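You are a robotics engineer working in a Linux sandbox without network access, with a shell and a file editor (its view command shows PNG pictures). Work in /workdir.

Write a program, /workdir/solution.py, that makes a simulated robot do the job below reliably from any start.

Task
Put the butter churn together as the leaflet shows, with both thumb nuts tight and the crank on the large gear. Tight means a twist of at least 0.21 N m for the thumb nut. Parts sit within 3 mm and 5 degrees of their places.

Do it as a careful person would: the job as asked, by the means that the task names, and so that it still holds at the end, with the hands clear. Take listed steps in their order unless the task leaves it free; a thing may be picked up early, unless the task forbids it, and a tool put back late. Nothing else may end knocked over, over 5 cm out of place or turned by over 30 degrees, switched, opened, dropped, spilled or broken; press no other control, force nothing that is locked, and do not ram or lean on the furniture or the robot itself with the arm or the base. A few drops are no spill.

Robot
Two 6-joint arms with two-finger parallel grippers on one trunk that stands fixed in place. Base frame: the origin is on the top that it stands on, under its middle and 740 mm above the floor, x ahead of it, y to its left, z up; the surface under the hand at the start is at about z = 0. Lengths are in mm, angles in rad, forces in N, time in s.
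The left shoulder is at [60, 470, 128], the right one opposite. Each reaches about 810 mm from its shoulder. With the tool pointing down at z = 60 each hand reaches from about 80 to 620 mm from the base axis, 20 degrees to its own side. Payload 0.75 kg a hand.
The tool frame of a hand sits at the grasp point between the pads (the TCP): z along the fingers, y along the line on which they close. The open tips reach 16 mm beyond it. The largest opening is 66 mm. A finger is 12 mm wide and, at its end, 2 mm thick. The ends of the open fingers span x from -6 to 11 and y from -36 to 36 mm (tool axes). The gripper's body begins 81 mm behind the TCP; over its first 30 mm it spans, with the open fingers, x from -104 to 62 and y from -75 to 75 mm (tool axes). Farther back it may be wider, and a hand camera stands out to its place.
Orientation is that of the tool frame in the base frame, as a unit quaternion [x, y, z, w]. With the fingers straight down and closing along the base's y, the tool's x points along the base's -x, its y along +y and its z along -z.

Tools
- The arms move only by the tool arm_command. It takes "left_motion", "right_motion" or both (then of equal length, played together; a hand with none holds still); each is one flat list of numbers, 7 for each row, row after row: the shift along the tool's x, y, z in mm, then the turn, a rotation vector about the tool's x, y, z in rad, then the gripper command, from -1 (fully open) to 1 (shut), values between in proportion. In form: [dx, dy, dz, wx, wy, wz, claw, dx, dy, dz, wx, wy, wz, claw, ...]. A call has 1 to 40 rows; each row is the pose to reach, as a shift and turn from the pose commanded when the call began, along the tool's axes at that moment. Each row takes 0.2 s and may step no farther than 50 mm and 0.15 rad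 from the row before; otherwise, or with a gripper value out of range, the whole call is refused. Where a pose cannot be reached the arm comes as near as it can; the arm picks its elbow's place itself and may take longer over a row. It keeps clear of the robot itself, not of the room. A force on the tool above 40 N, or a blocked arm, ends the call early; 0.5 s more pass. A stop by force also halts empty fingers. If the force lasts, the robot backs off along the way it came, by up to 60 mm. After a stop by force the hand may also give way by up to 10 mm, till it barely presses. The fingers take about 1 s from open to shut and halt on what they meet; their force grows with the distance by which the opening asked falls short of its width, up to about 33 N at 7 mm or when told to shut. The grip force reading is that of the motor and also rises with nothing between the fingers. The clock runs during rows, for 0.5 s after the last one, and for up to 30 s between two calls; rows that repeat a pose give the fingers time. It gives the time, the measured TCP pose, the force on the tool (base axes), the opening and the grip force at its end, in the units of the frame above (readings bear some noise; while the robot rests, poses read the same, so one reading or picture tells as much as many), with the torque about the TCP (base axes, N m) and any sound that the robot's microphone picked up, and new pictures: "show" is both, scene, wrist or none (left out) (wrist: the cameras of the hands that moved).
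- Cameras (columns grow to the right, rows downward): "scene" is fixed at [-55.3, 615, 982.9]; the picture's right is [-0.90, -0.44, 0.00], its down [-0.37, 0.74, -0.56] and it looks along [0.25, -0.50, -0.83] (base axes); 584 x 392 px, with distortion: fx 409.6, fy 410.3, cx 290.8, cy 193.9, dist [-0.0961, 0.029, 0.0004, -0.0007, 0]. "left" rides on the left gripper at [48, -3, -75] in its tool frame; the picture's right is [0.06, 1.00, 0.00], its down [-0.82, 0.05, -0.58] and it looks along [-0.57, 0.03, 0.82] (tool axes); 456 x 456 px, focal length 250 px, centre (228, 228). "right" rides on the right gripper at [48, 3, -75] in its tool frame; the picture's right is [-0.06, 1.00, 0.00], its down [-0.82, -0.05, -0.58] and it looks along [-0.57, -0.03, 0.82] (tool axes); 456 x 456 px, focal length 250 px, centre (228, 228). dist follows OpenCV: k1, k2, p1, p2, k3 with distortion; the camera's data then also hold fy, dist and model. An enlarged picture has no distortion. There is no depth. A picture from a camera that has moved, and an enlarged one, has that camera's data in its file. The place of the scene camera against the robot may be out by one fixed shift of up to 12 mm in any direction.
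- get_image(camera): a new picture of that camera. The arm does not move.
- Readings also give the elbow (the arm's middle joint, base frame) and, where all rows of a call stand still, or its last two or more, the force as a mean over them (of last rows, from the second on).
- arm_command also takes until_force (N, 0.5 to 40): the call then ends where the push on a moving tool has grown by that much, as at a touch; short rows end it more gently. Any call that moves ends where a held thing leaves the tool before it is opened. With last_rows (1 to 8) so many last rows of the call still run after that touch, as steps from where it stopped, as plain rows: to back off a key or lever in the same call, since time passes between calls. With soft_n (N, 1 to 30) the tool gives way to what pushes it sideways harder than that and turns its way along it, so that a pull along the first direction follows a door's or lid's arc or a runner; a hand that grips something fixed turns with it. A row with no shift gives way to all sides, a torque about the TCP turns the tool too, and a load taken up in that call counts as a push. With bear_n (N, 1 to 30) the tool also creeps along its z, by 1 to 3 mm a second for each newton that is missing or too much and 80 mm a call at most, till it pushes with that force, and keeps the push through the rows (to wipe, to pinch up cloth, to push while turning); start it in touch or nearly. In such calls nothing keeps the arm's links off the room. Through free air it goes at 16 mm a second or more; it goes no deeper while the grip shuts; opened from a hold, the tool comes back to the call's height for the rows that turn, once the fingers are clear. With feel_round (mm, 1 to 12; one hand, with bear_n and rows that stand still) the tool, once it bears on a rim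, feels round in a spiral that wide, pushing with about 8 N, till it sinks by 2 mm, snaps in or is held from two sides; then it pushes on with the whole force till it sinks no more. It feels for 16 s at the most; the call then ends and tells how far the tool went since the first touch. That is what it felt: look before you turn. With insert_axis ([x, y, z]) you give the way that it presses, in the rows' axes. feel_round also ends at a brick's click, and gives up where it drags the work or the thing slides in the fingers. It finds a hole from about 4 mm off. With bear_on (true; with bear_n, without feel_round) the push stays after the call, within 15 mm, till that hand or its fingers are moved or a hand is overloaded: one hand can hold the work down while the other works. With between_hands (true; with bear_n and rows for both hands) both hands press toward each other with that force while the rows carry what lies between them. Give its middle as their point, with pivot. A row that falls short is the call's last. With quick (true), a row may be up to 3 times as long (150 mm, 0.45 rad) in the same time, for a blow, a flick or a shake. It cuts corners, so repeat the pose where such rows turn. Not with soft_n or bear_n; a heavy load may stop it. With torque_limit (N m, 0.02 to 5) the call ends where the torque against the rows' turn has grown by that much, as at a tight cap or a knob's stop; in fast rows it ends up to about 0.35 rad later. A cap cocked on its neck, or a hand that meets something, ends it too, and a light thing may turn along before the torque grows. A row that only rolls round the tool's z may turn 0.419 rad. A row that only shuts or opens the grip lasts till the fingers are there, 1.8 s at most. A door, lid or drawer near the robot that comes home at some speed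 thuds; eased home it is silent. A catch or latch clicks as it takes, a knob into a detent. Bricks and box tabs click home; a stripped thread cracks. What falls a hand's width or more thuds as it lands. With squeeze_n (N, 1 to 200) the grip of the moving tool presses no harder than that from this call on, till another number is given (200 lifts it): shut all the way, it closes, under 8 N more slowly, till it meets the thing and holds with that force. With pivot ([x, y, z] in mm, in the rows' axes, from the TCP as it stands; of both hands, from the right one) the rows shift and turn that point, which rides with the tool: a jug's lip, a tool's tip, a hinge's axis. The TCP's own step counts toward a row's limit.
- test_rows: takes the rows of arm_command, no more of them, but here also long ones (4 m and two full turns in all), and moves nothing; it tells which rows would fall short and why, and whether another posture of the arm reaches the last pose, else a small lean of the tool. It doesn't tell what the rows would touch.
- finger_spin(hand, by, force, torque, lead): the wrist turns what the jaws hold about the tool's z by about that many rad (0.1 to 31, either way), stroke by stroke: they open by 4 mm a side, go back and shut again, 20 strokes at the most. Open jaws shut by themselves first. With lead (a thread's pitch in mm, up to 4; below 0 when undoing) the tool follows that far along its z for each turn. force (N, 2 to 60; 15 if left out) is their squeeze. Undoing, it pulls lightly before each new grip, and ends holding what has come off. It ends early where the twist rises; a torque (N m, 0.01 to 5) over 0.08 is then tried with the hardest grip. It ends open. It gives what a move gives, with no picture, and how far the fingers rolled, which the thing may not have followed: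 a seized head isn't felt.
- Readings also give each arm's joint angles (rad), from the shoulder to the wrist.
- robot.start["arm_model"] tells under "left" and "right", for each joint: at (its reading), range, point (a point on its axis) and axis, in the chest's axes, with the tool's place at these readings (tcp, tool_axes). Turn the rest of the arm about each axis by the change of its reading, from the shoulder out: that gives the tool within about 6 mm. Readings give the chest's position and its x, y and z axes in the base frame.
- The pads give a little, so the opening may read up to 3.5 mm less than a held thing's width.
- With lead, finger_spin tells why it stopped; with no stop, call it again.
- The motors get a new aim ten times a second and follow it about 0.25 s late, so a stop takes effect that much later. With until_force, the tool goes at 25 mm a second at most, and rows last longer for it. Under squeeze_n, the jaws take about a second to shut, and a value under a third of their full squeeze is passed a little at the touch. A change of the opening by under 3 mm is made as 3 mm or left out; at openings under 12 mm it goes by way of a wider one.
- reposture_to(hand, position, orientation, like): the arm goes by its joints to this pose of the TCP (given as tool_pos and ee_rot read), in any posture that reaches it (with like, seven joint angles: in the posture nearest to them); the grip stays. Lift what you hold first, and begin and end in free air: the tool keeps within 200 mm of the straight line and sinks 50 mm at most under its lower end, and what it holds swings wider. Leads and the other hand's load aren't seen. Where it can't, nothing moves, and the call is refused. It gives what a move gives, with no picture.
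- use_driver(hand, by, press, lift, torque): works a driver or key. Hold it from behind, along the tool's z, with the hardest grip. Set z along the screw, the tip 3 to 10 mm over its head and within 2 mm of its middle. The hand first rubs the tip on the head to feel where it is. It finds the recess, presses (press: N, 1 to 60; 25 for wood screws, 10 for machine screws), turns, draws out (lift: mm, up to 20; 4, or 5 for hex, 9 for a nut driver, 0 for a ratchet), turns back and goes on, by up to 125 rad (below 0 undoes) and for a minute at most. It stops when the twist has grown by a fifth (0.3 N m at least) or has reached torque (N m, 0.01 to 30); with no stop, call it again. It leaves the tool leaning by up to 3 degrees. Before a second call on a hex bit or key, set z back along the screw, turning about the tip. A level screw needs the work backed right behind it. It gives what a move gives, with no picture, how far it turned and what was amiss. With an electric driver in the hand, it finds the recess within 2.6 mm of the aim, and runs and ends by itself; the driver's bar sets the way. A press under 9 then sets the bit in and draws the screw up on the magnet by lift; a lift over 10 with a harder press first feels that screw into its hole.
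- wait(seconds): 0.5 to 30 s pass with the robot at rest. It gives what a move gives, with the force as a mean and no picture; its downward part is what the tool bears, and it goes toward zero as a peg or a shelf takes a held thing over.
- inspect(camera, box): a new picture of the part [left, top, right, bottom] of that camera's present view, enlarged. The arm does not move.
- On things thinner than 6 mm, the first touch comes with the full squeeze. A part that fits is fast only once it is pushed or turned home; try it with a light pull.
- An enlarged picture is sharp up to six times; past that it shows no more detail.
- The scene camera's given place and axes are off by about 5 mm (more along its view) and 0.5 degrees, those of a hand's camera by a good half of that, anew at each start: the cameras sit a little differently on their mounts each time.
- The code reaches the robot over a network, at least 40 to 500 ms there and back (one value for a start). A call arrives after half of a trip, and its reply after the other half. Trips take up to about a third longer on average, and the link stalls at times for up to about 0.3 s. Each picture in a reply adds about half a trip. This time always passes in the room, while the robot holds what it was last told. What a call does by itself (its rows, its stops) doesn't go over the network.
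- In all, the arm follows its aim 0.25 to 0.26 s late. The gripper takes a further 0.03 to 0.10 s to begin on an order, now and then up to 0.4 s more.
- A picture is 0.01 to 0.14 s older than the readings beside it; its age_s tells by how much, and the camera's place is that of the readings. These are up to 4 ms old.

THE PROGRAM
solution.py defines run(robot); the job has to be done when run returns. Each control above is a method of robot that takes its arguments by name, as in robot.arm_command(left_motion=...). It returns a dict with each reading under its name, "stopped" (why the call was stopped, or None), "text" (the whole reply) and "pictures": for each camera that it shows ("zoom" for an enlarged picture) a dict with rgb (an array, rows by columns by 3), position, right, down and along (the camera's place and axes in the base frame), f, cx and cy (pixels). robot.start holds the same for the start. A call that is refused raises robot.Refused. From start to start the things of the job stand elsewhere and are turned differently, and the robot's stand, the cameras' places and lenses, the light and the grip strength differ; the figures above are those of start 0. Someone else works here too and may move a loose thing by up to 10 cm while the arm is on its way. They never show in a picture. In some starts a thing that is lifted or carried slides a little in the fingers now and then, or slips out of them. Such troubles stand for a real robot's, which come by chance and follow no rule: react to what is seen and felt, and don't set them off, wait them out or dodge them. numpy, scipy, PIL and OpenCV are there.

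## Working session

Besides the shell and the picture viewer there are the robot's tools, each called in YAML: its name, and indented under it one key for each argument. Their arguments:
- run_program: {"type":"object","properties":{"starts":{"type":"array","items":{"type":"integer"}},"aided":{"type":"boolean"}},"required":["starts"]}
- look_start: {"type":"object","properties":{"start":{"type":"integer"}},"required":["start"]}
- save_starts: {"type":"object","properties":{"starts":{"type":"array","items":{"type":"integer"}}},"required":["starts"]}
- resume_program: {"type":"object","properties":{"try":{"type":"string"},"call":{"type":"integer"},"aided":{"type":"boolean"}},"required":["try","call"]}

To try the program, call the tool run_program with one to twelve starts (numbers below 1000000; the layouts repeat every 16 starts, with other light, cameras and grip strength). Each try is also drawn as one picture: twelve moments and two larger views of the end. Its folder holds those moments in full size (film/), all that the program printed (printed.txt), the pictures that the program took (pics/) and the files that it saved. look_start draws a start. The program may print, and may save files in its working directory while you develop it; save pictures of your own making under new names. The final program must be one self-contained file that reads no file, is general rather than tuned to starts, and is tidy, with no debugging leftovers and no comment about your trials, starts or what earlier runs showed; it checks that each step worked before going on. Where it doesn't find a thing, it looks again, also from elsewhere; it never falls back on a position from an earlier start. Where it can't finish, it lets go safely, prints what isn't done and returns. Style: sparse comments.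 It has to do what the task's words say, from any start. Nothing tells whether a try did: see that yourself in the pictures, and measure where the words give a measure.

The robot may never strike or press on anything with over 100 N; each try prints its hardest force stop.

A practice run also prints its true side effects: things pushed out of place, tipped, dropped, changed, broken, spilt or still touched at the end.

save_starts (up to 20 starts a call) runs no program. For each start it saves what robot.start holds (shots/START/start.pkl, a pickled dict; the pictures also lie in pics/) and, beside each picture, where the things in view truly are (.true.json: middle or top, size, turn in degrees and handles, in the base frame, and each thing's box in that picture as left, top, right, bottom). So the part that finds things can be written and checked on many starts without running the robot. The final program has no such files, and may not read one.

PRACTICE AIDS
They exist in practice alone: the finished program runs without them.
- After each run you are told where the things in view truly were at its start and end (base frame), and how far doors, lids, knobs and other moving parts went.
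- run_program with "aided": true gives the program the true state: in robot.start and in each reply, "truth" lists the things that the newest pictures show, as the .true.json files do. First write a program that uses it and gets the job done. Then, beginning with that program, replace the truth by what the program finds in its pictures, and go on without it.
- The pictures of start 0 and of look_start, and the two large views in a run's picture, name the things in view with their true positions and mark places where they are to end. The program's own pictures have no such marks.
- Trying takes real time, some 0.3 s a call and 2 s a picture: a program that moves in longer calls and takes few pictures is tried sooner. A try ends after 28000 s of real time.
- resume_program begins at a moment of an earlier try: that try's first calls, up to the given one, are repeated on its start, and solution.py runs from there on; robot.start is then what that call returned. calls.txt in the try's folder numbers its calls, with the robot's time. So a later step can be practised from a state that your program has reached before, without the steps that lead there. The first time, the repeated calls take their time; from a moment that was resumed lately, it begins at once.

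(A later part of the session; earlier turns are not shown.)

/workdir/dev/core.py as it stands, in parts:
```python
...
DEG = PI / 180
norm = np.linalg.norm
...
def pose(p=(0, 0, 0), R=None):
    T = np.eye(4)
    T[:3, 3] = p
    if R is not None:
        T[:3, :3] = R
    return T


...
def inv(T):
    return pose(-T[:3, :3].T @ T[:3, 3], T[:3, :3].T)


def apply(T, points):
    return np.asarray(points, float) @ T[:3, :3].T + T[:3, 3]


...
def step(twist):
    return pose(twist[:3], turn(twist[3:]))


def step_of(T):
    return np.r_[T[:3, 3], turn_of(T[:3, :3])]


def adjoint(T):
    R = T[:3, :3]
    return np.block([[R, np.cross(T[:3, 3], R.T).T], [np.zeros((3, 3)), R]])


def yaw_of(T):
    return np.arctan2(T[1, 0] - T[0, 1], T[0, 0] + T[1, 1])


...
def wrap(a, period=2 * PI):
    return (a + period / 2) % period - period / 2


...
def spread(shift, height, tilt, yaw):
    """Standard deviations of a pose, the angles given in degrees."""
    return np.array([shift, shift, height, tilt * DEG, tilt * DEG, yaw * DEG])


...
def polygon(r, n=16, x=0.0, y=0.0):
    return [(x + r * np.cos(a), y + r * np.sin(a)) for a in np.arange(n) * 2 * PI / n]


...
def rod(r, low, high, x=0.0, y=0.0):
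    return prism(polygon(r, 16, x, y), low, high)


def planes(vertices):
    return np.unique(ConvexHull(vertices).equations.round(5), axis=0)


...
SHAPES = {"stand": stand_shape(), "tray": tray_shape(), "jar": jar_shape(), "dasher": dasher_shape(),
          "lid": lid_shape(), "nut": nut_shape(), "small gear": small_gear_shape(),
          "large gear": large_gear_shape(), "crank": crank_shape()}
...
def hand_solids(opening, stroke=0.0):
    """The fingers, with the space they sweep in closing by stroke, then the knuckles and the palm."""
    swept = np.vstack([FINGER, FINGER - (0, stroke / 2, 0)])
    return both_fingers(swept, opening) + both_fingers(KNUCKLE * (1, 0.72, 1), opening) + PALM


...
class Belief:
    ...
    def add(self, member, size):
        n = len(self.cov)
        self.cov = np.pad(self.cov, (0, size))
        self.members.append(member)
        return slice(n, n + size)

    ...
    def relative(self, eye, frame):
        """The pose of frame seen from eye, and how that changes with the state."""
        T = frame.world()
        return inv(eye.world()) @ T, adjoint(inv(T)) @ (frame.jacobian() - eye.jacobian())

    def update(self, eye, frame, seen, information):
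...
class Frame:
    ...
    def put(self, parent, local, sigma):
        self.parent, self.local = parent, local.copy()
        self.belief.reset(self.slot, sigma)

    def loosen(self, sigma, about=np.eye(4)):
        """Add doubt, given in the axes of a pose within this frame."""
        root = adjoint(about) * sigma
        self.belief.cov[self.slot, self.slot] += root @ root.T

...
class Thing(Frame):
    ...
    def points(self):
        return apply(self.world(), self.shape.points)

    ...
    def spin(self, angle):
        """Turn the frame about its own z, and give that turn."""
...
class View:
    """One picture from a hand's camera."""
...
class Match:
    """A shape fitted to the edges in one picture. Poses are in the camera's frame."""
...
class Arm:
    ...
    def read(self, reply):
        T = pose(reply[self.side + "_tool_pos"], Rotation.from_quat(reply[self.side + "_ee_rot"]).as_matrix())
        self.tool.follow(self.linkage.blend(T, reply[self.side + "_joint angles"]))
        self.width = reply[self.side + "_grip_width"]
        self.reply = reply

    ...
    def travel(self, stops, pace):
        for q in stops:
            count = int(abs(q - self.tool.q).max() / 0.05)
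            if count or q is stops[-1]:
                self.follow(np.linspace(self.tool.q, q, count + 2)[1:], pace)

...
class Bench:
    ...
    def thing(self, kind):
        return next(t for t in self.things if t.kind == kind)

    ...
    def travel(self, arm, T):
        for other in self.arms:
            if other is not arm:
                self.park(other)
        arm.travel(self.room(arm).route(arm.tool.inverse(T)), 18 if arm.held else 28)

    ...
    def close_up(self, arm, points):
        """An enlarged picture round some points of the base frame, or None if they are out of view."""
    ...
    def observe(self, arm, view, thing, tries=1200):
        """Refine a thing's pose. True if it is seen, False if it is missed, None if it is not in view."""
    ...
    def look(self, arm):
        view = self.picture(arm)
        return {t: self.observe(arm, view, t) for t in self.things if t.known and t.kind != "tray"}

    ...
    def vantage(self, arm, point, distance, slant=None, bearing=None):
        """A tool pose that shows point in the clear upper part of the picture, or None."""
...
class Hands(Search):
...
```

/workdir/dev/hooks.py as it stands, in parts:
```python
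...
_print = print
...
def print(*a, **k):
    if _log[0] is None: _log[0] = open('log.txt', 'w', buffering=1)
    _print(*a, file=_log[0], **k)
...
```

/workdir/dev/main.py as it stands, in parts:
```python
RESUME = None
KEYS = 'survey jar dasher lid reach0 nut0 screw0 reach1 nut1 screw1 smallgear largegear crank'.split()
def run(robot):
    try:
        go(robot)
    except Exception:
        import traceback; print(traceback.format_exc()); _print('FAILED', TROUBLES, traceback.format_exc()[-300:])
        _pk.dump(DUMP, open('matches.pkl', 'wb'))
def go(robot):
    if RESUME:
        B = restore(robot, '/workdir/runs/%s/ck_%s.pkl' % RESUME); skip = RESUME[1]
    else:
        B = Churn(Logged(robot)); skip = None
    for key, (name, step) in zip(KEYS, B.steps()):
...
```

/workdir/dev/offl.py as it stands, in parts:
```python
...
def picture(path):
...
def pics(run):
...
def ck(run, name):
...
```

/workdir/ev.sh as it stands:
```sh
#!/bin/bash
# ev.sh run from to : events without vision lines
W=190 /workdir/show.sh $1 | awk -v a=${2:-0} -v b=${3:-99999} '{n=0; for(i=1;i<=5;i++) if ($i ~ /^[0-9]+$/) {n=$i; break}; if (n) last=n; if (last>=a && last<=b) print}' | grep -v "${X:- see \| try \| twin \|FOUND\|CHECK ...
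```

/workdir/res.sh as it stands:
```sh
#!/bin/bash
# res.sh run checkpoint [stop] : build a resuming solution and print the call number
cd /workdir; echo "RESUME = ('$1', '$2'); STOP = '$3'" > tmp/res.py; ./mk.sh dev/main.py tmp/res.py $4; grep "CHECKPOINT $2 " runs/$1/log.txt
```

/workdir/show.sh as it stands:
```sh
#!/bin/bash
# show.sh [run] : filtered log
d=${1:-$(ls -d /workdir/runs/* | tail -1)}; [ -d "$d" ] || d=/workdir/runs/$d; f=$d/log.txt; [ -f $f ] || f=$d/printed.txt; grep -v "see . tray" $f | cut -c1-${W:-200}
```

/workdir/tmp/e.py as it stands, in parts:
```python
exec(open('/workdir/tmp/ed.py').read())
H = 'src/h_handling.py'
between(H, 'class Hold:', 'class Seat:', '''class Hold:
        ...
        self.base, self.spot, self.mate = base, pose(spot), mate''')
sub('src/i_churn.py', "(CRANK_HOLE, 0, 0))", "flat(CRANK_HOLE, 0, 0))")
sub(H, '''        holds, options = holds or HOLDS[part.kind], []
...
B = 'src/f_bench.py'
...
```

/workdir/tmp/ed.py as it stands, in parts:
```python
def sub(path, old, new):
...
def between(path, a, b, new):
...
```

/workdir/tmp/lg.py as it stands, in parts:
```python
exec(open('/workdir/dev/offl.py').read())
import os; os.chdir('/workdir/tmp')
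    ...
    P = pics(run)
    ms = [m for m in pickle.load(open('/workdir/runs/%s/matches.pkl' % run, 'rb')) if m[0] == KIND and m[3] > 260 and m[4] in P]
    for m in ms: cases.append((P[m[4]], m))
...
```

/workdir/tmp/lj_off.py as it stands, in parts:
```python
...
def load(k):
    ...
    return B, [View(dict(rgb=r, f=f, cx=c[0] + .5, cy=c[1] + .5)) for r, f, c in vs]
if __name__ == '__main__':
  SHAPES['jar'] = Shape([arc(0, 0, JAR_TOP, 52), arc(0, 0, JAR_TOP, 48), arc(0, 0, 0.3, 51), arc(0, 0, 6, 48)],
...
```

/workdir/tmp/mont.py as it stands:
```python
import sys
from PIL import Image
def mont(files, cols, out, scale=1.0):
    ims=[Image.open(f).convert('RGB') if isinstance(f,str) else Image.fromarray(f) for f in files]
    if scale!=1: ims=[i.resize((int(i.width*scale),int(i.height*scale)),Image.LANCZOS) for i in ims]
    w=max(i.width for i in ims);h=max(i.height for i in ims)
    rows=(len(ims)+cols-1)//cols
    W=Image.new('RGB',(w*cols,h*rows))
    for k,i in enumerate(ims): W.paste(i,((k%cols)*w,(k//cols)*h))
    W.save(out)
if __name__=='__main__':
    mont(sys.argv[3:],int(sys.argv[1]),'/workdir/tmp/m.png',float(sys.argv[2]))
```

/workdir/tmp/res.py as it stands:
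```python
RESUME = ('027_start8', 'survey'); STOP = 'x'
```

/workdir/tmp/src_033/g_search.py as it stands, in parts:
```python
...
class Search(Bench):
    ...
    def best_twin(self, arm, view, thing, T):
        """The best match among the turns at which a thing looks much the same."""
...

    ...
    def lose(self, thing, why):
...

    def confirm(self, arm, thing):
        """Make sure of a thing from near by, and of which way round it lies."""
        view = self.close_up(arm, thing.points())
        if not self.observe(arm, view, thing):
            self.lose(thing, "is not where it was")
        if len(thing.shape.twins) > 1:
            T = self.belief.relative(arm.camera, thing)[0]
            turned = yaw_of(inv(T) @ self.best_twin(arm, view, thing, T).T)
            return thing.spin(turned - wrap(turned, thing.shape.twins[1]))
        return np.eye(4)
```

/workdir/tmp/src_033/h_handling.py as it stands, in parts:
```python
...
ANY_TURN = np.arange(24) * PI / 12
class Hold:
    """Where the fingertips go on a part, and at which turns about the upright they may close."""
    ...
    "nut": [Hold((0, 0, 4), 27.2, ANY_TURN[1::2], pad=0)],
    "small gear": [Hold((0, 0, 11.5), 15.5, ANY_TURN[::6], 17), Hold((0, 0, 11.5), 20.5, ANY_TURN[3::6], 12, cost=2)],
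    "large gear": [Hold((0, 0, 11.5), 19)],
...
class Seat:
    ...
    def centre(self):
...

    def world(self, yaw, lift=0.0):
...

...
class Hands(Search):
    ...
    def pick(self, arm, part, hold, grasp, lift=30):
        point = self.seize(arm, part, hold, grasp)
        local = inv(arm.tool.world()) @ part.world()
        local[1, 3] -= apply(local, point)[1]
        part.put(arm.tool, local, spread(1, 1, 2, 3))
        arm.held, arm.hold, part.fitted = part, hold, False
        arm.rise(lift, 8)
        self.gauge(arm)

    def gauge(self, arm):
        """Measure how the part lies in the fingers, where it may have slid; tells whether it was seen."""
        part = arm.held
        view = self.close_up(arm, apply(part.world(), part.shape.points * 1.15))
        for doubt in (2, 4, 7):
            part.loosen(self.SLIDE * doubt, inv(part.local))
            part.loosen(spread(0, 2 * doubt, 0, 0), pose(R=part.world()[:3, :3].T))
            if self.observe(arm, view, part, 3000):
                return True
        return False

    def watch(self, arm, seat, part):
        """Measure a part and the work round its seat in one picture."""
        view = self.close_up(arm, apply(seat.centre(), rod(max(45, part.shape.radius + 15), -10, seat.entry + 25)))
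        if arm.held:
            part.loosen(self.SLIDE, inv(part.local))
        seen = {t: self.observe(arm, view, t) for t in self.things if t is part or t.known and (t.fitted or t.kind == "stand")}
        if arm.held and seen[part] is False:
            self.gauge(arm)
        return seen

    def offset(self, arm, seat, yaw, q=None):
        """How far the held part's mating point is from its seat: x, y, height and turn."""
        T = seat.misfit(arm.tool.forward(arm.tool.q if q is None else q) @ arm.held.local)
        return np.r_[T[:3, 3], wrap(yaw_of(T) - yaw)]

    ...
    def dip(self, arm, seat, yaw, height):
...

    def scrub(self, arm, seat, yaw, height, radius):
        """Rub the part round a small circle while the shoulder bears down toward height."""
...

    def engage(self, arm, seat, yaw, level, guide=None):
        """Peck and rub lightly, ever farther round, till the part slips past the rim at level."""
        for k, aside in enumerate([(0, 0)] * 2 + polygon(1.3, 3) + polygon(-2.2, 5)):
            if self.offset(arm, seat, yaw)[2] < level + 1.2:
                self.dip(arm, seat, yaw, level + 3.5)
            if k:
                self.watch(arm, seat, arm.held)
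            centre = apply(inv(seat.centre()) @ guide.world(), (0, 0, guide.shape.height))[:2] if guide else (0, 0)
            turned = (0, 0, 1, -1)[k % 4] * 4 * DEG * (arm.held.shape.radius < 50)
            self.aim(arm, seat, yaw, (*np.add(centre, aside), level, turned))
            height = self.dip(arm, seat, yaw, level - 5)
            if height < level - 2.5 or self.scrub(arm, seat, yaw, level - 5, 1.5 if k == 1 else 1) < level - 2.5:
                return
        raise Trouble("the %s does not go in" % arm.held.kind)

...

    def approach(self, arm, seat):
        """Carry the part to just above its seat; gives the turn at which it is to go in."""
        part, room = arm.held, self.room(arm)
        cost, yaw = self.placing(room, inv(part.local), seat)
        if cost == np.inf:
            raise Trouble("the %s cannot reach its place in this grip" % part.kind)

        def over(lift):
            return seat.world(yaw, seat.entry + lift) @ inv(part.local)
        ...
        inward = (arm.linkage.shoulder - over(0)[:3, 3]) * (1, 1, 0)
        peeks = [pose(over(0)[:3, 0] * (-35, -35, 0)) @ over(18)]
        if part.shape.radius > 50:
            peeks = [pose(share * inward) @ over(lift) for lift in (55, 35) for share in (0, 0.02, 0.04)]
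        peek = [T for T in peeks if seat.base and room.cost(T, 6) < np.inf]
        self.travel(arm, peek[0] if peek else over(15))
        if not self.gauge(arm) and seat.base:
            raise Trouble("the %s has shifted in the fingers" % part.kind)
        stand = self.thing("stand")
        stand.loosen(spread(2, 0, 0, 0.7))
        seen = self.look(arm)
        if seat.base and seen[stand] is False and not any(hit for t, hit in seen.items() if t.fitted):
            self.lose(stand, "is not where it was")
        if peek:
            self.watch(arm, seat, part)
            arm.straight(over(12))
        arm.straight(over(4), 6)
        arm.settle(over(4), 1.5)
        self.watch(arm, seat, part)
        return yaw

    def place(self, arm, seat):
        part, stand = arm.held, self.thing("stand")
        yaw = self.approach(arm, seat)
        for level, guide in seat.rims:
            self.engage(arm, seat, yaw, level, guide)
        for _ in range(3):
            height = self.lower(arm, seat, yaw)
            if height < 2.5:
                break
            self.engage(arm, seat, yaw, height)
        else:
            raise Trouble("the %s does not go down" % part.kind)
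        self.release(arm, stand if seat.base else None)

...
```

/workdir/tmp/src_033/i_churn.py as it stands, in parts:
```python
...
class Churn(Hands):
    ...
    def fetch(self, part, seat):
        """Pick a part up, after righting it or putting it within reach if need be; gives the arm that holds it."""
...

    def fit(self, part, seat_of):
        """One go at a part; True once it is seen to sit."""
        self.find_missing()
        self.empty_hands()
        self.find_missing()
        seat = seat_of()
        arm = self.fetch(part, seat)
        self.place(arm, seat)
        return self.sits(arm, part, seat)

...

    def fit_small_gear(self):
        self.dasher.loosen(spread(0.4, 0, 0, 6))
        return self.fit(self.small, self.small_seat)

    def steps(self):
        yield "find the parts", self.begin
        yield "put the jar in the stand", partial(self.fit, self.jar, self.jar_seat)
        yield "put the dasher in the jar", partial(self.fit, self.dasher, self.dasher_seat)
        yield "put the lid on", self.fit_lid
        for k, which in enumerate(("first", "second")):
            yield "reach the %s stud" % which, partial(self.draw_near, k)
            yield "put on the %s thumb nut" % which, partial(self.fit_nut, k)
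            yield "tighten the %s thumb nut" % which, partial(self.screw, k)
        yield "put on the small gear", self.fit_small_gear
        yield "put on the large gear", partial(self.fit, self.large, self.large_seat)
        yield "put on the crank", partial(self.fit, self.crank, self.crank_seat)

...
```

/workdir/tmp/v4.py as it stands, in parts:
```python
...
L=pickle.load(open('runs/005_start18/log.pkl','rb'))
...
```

View /workdir/tmp/m.png

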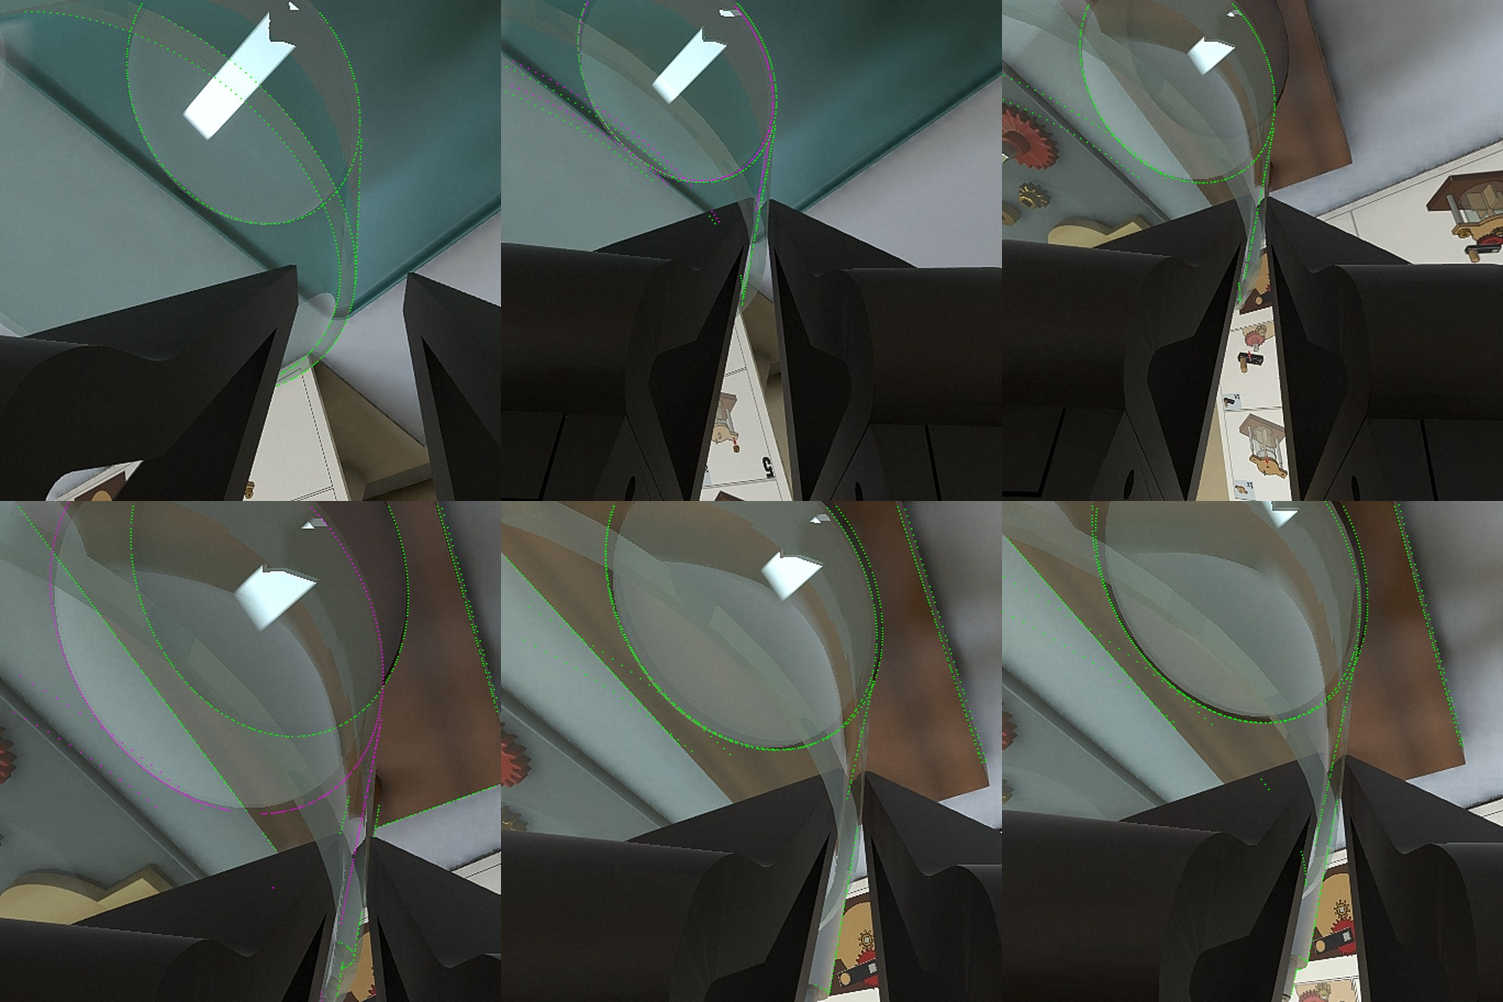

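```bash
cd /workdir && for k in jar dasher lid nut 'small gear' 'large gear' crank; do echo "== $k"; for f in runs/03[03]_start*/log.txt; do grep -A1 "\[seize\]" $f | grep " see . $k " | head -1 | awk -v f=${f:9:7} '{$1="";$2="";$3=""; print f, $0}'; done | cut -c1-110 | sed 's/ f[0-9]* n[0-9]*//' | awk 'NR<=17' | if [ "$k" = jar ]; then cat; else python3 -c "
import sys,re,numpy as np
a=np.array([[float(x) for x in re.findall(r'-?\d+\.\d*', l[l.index('['):])] for l in sys.stdin]); print(len(a), 'rms', np.sqrt((a**2).mean(0)).round(1), 'max', abs(a).max(0))"; fi; done
```

```text
== jar
start10    jar q0.83 m0.65 [-0.35 0.01 0.01] [-0.25 -0.39 -5.05]
start11    jar q0.84 m0.60 [-2.36 -2.46 -1.29] [-1.87 -0.31 4.27]
start12    jar q0.65 m0.64 [-0.23 1.55 0.53] [ 0.25 -0.47 -0.03]
start13    jar q0.66 m0.52 [ 1.56 1.79 -0.8 ] [ 0.19 -0.83 -1.15]
start14    jar q0.62 m0.28 [-1.33 -1.32 -0.71] [ 3.12 -1.5 0.12]
start15    jar q0.76 m0.59 [-1.68 -0.34 1.39] [-0.47 -0.14 -0.05]
start9/    jar q0.66 m0.60 [-1.73 1.37 -0.2 ] [-0.5 0.19 -0.72]
start45    jar q0.64 m0.48 [-0.27 0.36 -3.3 ] [-0.33 -0.49 -2.44]
start46    jar q0.71 m0.66 [-1.14 -1.54 -0.8 ] [-0.9 -0.05 1.52]
start47    jar q0.72 m0.63 [-2.41 -0.63 -0.68] [-0.76 0.56 -0.87]
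start48    jar q0.79 m0.67 [ 1.25 1.58 -0.69] [ 0.67 -0.95 1.37]
start49    jar q0.78 m0.65 [1.02 2.88 0.16] [ 1.08 -0.28 0.03]
start50    jar q0.75 m0.56 [-1.2 -0.42 -0.09] [-0.57 0.03 0.14]
start51    jar q0.73 m0.59 [1.67 1.41 0.34] [ 0.18 -1.14 0.38]
start52    jar q0.53 m0.43 [ 0.91 3.1 -0.08] [ 4.79 -1.36 -0.47]
start53    jar q0.84 m0.68 [ 0.36 1.64 -0.17] [-0.48 -1.23 -5.29]
start54    jar q0.69 m0.56 [-1.57 -0.82 0.17] [-0.59 0.12 -0.86]
== dasher
15 rms [0.5 0.3 1.3 0.3 0.7 0.2] max [0.98 0.72 2.94 0.79 1.93 0.33]
== lid
15 rms [0.4 0.4 0.2 0.1 0.2 0.3] max [1.31 1.06 0.37 0.29 0.48 0.83]
== nut
15 rms [1.  0.8 0.4 0.7 0.5 5. ] max [2.   1.66 1.01 2.33 0.95 7.53]
== small gear
15 rms [0.3 0.7 0.8 0.6 0.8 0.5] max [0.9  1.65 1.51 1.14 2.96 1.03]
== large gear
15 rms [0.3 0.2 0.3 0.6 0.5 0.2] max [0.59 0.49 0.68 1.   0.77 0.4 ]
== crank
15 rms [0.5 0.2 1.1 0.2 0.6 0.4] max [1.16 0.33 3.72 0.44 1.38 0.87]
```

```bash
cd /workdir && cat > tmp/jg.py <<'EOF'
exec(open('/workdir/dev/offl.py').read())
import os, re; os.chdir('/workdir/tmp')
if not os.path.exists('jg.pkl'):
    cases = []
    for d in sorted(glob.glob('/workdir/runs/03[03]_start*')):
        run = d.split('/')[-1]; P = pics(run); L = open(d + '/log.txt').read().split('\n')
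        i = next(k for k, l in enumerate(L) if '[seize]' in l); l = L[i + 1]
        dv = np.array([float(x) for x in re.findall(r'-?\d+\.\d*', l[l.index('['):])]); dv[3:] *= DEG
        ms = [m for m in pickle.load(open(d + '/matches.pkl', 'rb')) if m[0] == 'jar' and m[7]]
        guess = ms[0][1] @ inv(step(dv)); B = ck(run, 'survey'); arm = next(a for a in B.arms if a.side == ms[0][6])
        seen = set()
        for m in ms:
            if m[5] not in seen and len(seen) < 5: seen.add(m[5]); cases.append((run, m[5], P[m[4]], guess, arm.camera.local, m[2]))
    pickle.dump(cases, open('jg.pkl', 'wb'))
cases = pickle.load(open('jg.pkl', 'rb'))
def prior(guess, mount, sig, doubt):
    local = mount @ guess
    cov = np.diag(sig ** 2); r = adjoint(inv(local)) * Hands.SLIDE * doubt; cov = cov + r @ r.T
    cov[2, 2] += (2 * doubt) ** 2
    return cov
def test(shape, sig, show=False):
    out = []
    for run, n, path, guess, mount, q0 in cases:
        v = View(picture(path))
        scr = [(inv(mount), [planes(s) for s in hand_solids(4.6)[:4]], 1.0)]
        m = Match(v, shape, guess, prior(guess, mount, sig, 2), scr).run(3000)
        d = step_of(inv(guess) @ m.T); out.append((m.quality, m.crown, np.hypot(*d[3:5]) / DEG, d[2]))
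        if show and (m.quality < .62 or out[-1][2] > 1.8): _print(run, n, 'was %.2f' % q0, np.array(out[-1]), 'f%d' % v.f)
    out = np.array(out); _print('q p5 %.2f p50 %.2f' % tuple(np.percentile(out[:, 0], [5, 50])), 'miss', (out[:, 0] < .55).sum(), 'tilt>2:', (out[:, 2] > 2).sum(), 'of', len(out))
if __name__ == '__main__':
    test(SHAPES['jar'], spread(1, 1, 2, 3))
    test(SHAPES['jar'], spread(1, 1, .6, 3), True)
EOF
time python3 tmp/jg.py
```

```text
q p5 0.54 p50 0.71 miss 8 tilt>2: 13 of 81
030_start11 65 was 0.84 [ 0.81  0.6   1.82 -1.18] f260
030_start11 70 was 0.77 [ 0.75  0.49  2.66 -1.98] f262
030_start11 71 was 0.77 [ 0.74  0.51  2.52 -1.4 ] f250
030_start11 72 was 0.74 [ 0.68  0.29  2.68 -4.02] f461
033_start47 72 was 0.66 [ 0.56  0.42  2.59 -4.7 ] f257
033_start50 86 was 0.70 [ 0.5   0.39  6.02 -0.83] f251
033_start50 90 was 0.73 [ 0.44  0.18  0.2  -0.06] f251
033_start50 91 was 0.76 [ 0.42  0.18  0.12 -0.1 ] f250
033_start50 92 was 0.68 [ 0.53  0.3   0.11 -1.01] f474
033_start52 65 was 0.53 [ 0.8   0.68  1.91 -1.59] f266
033_start52 70 was 0.63 [ 0.83  0.6   2.09 -1.77] f262
033_start52 71 was 0.60 [ 0.82  0.61  2.11 -1.68] f250
033_start52 72 was 0.48 [ 0.66  0.54  2.04 -1.97] f448
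033_start52 73 was 0.61 [ 0.82  0.59  2.09 -1.81] f258
q p5 0.56 p50 0.73 miss 4 tilt>2: 9 of 81
real	1m43.553s
user	1m35.529s
sys	0m2.777s
```

```bash
cd /workdir && n=$(grep "CHECKPOINT screw1" runs/033_start51/log.txt | awk '{print $NF}'); X='CHECKP\|>> \|see . nut\|see . lid\|see . stand\|see . crank\|see . large\|see . jar\|examine' C=150 ./ev.sh 033_start51 $n $((n+65)) | head -60
```

```text
=== STEP put on the small gear 407
  [plan] 407 left small gear cost inf
  [plan] 407 right small gear cost 6.1 lean 12 yaw 77
    413 see r dasher f250 n58 q0.66 m0.38 [ 0.08  0.27 -0.06] [  0.01  -0.02 -17.02]
    413 see r small gear f250 n201 q0.77 m0.74 [-0.04 -0.74 -1.74] [ 0.27 -0.21 -0.06]
    414 see r small gear f1310 n331 q0.85 m0.73 [ 0.06 -0.42  0.03] [-0.8   0.1   0.13]
    417 see r small gear f1128 n317 q0.84 m0.66 [ 0.23 -0.57  0.52] [-0.44  0.14 -0.13]
  ## TROUBLE the fingers missed the small gear (opening 27.0)
Could not yet put on the small gear: the fingers missed the small gear (opening 27.0)
  [plan] 428 left small gear cost inf
  [plan] 428 right small gear cost 7.4 lean 24 yaw -13
    432 see r small gear f250 n171 q0.80 m0.69 [ 0.38  0.4  -1.18] [-1.    0.05 -0.08]
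    433 see r small gear f1499 n267 q0.95 m0.74 [-0.05  0.13  1.44] [0.55 0.25 0.6 ]
    437 see r small gear f1212 n270 q0.97 m0.73 [-0.13 -0.25  1.31] [-0.01  0.02  0.21]
  [seize] 441 w 13.3 gf 27.5 off [ 0.12 -0.23  0.56  0.14  0.26  0.13]
    443 see r small gear f974 n183 q0.92 m0.77 [0.04 0.35 0.91] [ 0.98 -0.2  -0.01]
  [gauge] 443 True w 13.3 in hand (-8.4 0.0 25.9 | -23.4 0.6 yaw -179.9)
    448 see r small gear f974 n184 q0.96 m0.78 [ 0.04  0.09 -0.01] [ 0.3  -0.25  0.21]
  [gauge] 448 True w 13.3 in hand (-8.3 0.1 25.9 | -23.1 0.9 yaw 179.9)
    449 see r small gear f250 n169 q0.73 m0.78 [ 0.04  0.16 -2.57] [ 0.58 -0.55 -0.05]
    451 see r small gear f366 n179 q0.82 m0.72 [ 0.08  0.03 -0.04] [ 0.11 -0.26  0.02]
  [approach] 451 (-0.4 0.4 23.2 | 0.1 -0.2 yaw 90.1) want yaw 90
    461 dip to 14.3 from [ 0.04 -0.21 18.55  0.31] got [-0.37  0.08 18.36  0.45]
  [scrub] 462 r 1.0 [-0.46  0.49 18.39  0.44]
    463 dip to 22.8 from [-0.46  0.49 18.39  0.44] got [ 0.12 -0.2  22.21  0.48]
    464 see r small gear f361 n178 q0.79 m0.69 [ 0.05  0.05 -0.03] [ 0.13  0.01 -0.  ]
    465 dip to 14.3 from [ 0.01 -0.21 22.24  0.44] got [-0.6   0.35 17.95  0.58]
  [scrub] 466 r 1.5 [-0.81  0.81 18.19  0.56]
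    467 dip to 22.8 from [-0.81  0.81 18.19  0.56] got [-0.45  0.1  22.47  0.45]
    468 see r small gear f363 n180 q0.82 m0.72 [-0.02 -0.01  0.21] [-0.02  0.11  0.09]
```

```bash
cd /workdir && grep -n "^    4[0-9][0-9] see . dasher" runs/033_start51/log.txt | head; python3 tmp/mont.py 3 0.55 runs/033_start51/ov0{413,417,437,449,451,464}.jpg; sed -n 413,424p runs/033_start51/calls.txt | tr '\n' ';'
```

```text
353:    413 see r dasher f250 n58 q0.66 m0.38 [ 0.08  0.27 -0.06] [  0.01  -0.02 -17.02]
413 746.2 s get_image;414 747.3 s inspect;415 750.5 s arm_command;416 751.7 s arm_command;417 751.9 s inspect;418 754.0 s arm_command;419 755.1 s arm_command;420 756.3 s arm_command;421 757.5 s arm_command;422 758.6 s arm_command;423 759.8 s arm_command;424 760.8 s arm_command;
```

View /workdir/tmp/m.png

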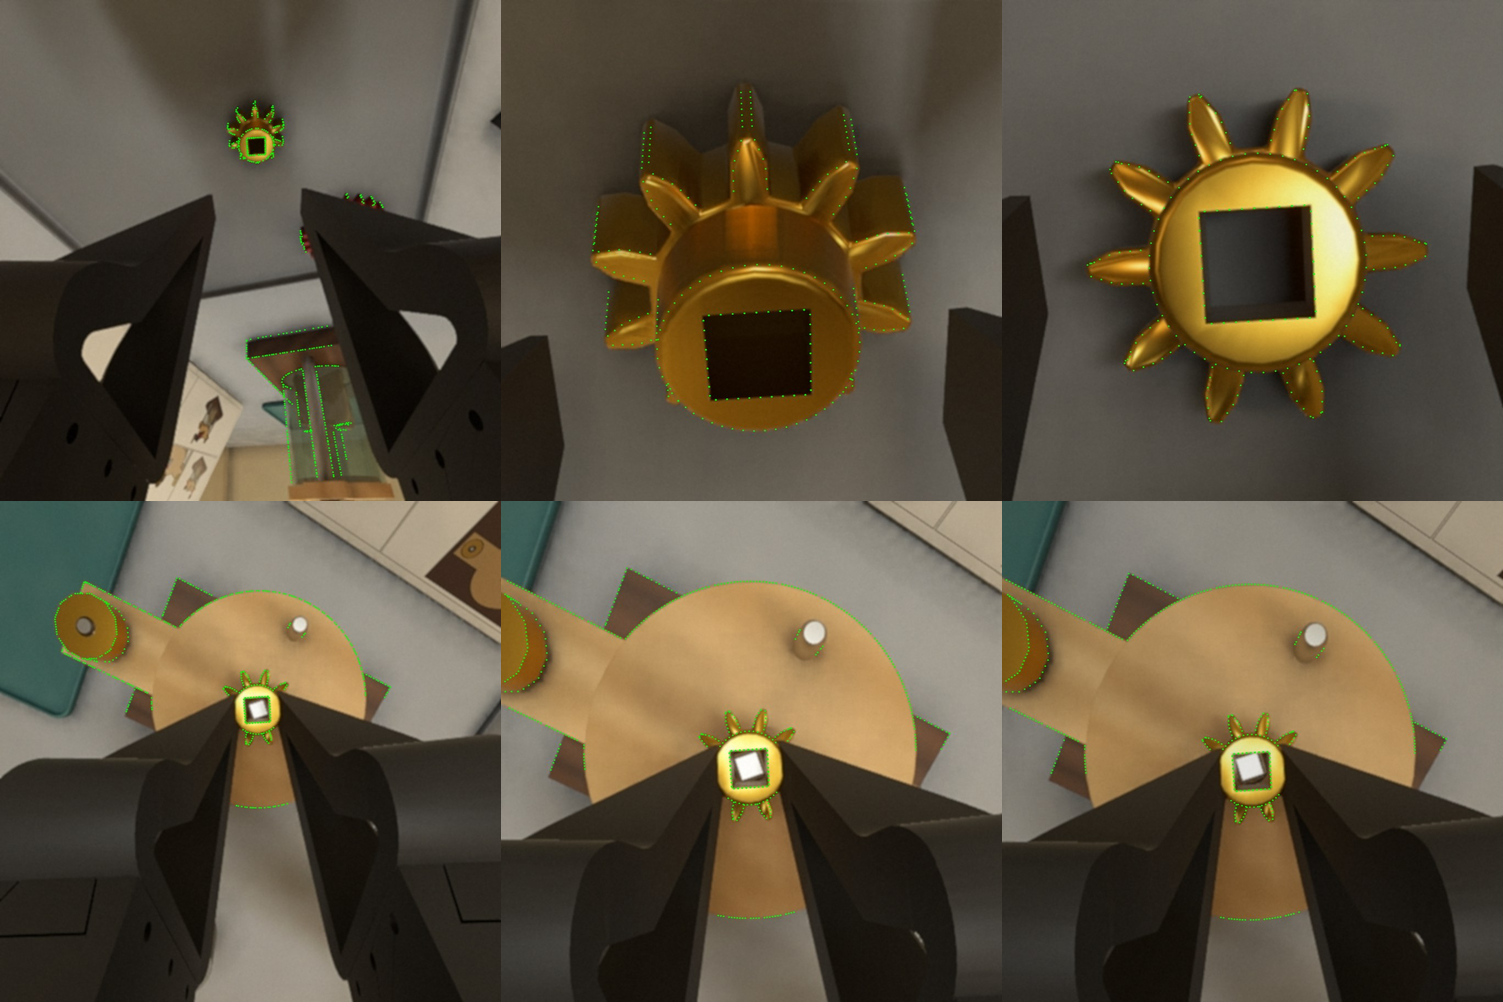

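```bash
cd /workdir && cat > tmp/e1.py <<'EOF'
exec(open('/workdir/tmp/ed.py').read())
between('src/g_search.py', '    def confirm(', None, '''    def orient(self, arm, view, thing):
        """Settle which way round a thing lies, of the turns at which it looks much the same; gives the change."""
        if len(thing.shape.twins) == 1:
            return np.eye(4)
        T = self.belief.relative(arm.camera, thing)[0]
        turned = yaw_of(inv(T) @ self.best_twin(arm, view, thing, T).T)
        return thing.spin(turned - wrap(turned, thing.shape.twins[1]))

    def confirm(self, arm, thing):
        view = self.close_up(arm, thing.points())
        if not self.observe(arm, view, thing):
            self.lose(thing, "is not where it was")
        return self.orient(arm, view, thing)
''')
sub('src/h_handling.py', 'part.put(arm.tool, local, spread(1, 1, 2, 3))', 'part.put(arm.tool, local, spread(1, 1, 0.8, 3))')
between('src/h_handling.py', '    def gauge(', '    def watch(', '''    def gauge(self, arm):
        """Measure how the part lies in the fingers, where it may have slid; tells whether it was seen."""
        part, cov, fits = arm.held, self.belief.cov, []
        view = self.close_up(arm, apply(part.world(), part.shape.points * 1.15))

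        def suppose(slide):
            self.belief.cov = cov.copy()
            part.loosen(self.SLIDE * slide, inv(part.local))
            part.loosen(spread(0, 2 * slide, 0, 0), pose(R=part.world()[:3, :3].T))
        for slide in (0.3, 1, 2, 4, 7) if view else ():
            suppose(slide)
            match = self.match(arm, view, part, 3000)
            if len(match.edges) >= 30 and match.quality >= 0.55:
                fits.append((match.quality - 0.005 * slide, slide, match))
            if match.quality > 0.85:
                break
        self.belief.cov = cov
        if fits:
            _, slide, match = max(fits, key=lambda fit: fit[0])
            suppose(max(slide, 2))
            self.belief.update(arm.camera, part, match.seen, match.information)
        return bool(fits)

''')
sub('src/h_handling.py', '''        for k, aside in enumerate([(0, 0)] * 2 + polygon(1.3, 3) + polygon(-2.2, 5)):
            if self.offset(arm, seat, yaw)[2] < level + 1.2:
                self.dip(arm, seat, yaw, level + 3.5)
''', '''        touch = level
        for k, aside in enumerate([(0, 0)] * 2 + polygon(1.3, 3) + polygon(-2.2, 5)):
            for lift in (3.5, 6, 9):
                if self.offset(arm, seat, yaw)[2] < touch + 1.2:
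                    self.dip(arm, seat, yaw, touch + lift)
''')
sub('src/h_handling.py', '''            height = self.dip(arm, seat, yaw, level - 5)
            if height < level - 2.5 or self.scrub(arm, seat, yaw, level - 5, 1.5 if k == 1 else 1) < level - 2.5:
                return
''', '''            touch = self.dip(arm, seat, yaw, level - 5)
            if touch >= level - 2.5:
                touch = self.scrub(arm, seat, yaw, level - 5, 1.5 if k == 1 else 1)
            if touch < level - 2.5:
                return
''')
sub('src/h_handling.py', '''            if height < 2.5:
                break
''', '''            if height < 2.5 or not seat.base:
                break
''')
sub('src/h_handling.py', '"small gear": [Hold((0, 0, 11.5), 15.5, ANY_TURN[::6], 17), Hold((0, 0, 11.5), 20.5, ANY_TURN[3::6], 12, cost=2)],',
 '"small gear": [Hold((0, 0, 12), 15.5, ANY_TURN[::6], 17), Hold((0, 0, 12), 20.5, ANY_TURN[3::6], 12, cost=2)],')
sub('src/i_churn.py', '''    def fit(self, part, seat_of):''', '''    def preview(self, part, seat):
        """Study a seat with an empty hand, since the part will hide it."""
        for arm in sorted(self.arms, key=lambda arm: norm(arm.linkage.shoulder - part.world()[:3, 3])):
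            T = self.vantage(arm, seat.centre()[:3, 3], 170 + part.shape.radius + max(seat.entry - 20, 0), 15 * DEG)
            if T is not None:
                self.travel(arm, T)
                self.check_stand(arm)
                if seat.base in (self.dasher, self.large):
                    seat.base.loosen(spread(0.3, 0, 0, 12))
                view = self.close_up(arm, apply(seat.centre(), rod(35 + part.shape.radius, 0, 20)))
                if self.observe(arm, view, seat.base, 3000) is not None:
                    self.orient(arm, view, seat.base)
                    self.observe(arm, view, seat.base)
                return

    def fit(self, part, seat_of):''')
sub('src/i_churn.py', '''        seat = seat_of()
        arm = self.fetch(part, seat)
''', '''        self.preview(part, seat_of())
        seat = seat_of()
        arm = self.fetch(part, seat)
''')
between('src/i_churn.py', '    def fit_small_gear(', '    def steps(', '')
sub('src/i_churn.py', 'self.fit_small_gear', 'partial(self.fit, self.small, self.small_seat)')
sub('src/h_handling.py', '''        stand = self.thing("stand")
        stand.loosen(spread(2, 0, 0, 0.7))
        seen = self.look(arm)
        if seat.base and seen[stand] is False and not any(hit for t, hit in seen.items() if t.fitted):
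            self.lose(stand, "is not where it was")
        if peek:''', '''        if seat.base:
            self.check_stand(arm)
        else:
            self.look(arm)
        if peek:''')
sub('src/h_handling.py', '''    def approach(self''', '''    def check_stand(self, arm):
        stand = self.thing("stand")
        stand.loosen(spread(2, 0, 0, 0.7))
        seen = self.look(arm)
        if seen[stand] is False and not any(hit for t, hit in seen.items() if t.fitted):
            self.lose(stand, "is not where it was")

    def approach(self''')
EOF
python3 tmp/e1.py && ./res.sh 033_start46 largegear
```

```text
== CHECKPOINT largegear call 529
```

resume_program:
  try: "033_start46"
  call: 529

```text
start 46: the program ran to its end; ended at 1093 s after 37 calls; force stops 0; side effects: none; picture: runs/034_start46/film.png
truly, at the start (base frame, mm): churn stand middle [340.0, 73.0, 82.0], turned -145.0 degrees; churn jar middle [385.0, 331.0, 64.0], turned -100.0 degrees; churn dasher middle [390.0, 458.0, 77.0], turned 178.0 degrees; churn lid middle [430.0, -240.0, 22.0], turned -90.0 degrees; small gear middle [338.0, -225.0, 14.0], turned -90.0 degrees; large gear middle [298.0, -165.0, 22.0], turned -90.0 degrees; churn crank middle [167.0, -242.0, 22.0], turned -48.0 degrees; thumb nut middle [290.0, 367.0, 12.0], turned -19.0 degrees; thumb nut middle [337.0, -288.0, 12.0], turned 9.0 degrees; grey prep tray middle [368.0, -240.0, 6.0], turned -90.0 degrees; churn leaflet middle [603.0, 141.0, 133.0], turned -90.0 degrees; teal prep tray middle [340.0, 394.0, 6.0], turned -100.0 degrees
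truly, at the end (base frame, mm): churn stand middle [338.0, 79.0, 82.0], turned -145.0 degrees; churn jar middle [338.0, 78.0, 76.0], turned -159.0 degrees; churn dasher middle [339.0, 78.0, 95.0], turned 125.0 degrees; churn lid middle [339.0, 78.0, 148.0], turned -145.0 degrees; small gear middle [339.0, 78.0, 158.0], turned 35.0 degrees; large gear middle [362.0, 45.0, 166.0], turned -120.0 degrees; churn crank middle [376.0, 68.0, 191.0], turned 60.0 degrees; thumb nut middle [408.0, 127.0, 155.0], turned -43.0 degrees; thumb nut middle [269.0, 30.0, 155.0], turned 0.0 degrees; napkin middle [326.0, -534.0, 18.0], its own corners [[304.0, -535.0, 1.0], [258.0, -607.0, 1.0], [353.0, -536.0, 1.0], [361.0, -410.0, 3.0]], 23% lying open; teal prep tray middle [340.0, 394.0, 6.0], turned -100.0 degrees; grey prep tray middle [368.0, -240.0, 6.0], turned -90.0 degrees
DONE 566 calls, clock 1092.7 troubles []
```

```bash
cd /workdir && ls && wc -l src/*.py && cat mk.sh res.sh ev.sh && ls runs | tail -20
```

```text
dev
ev.sh
mk.sh
pics
res.sh
runs
shots
show.sh
solution.py
src
start0
tmp
  341 src/a_geometry.py
  199 src/b_belief.py
  201 src/c_vision.py
  136 src/d_arm.py
  106 src/e_room.py
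  105 src/f_bench.py
  236 src/g_search.py
  360 src/h_handling.py
  276 src/i_churn.py
   17 src/z_run.py
 1977 total
#!/bin/bash
cd /workdir; cat src/[a-y]_*.py > dev/core.py; cat dev/core.py dev/hooks.py "$@" > solution.py; python3 -c "import ast;ast.parse(open('solution.py').read())"
#!/bin/bash
# res.sh run checkpoint [stop] : build a resuming solution and print the call number
cd /workdir; echo "RESUME = ('$1', '$2'); STOP = '$3'" > tmp/res.py; ./mk.sh dev/main.py tmp/res.py $4; grep "CHECKPOINT $2 " runs/$1/log.txt
#!/bin/bash
# ev.sh run from to : events without vision lines
W=190 /workdir/show.sh $1 | awk -v a=${2:-0} -v b=${3:-99999} '{n=0; for(i=1;i<=5;i++) if ($i ~ /^[0-9]+$/) {n=$i; break}; if (n) last=n; if (last>=a && last<=b) print}' | grep -v "${X:- see \| try \| twin \|FOUND\|CHECKP\|>> \|^   nut \|^   twist}" | cut -c1-${C:-140}
030_start10
030_start11
030_start12
030_start13
030_start14
030_start15
030_start9
031_start13
032_start8
033_start45
033_start46
033_start47
033_start48
033_start49
033_start50
033_start51
033_start52
033_start53
033_start54
034_start46
```

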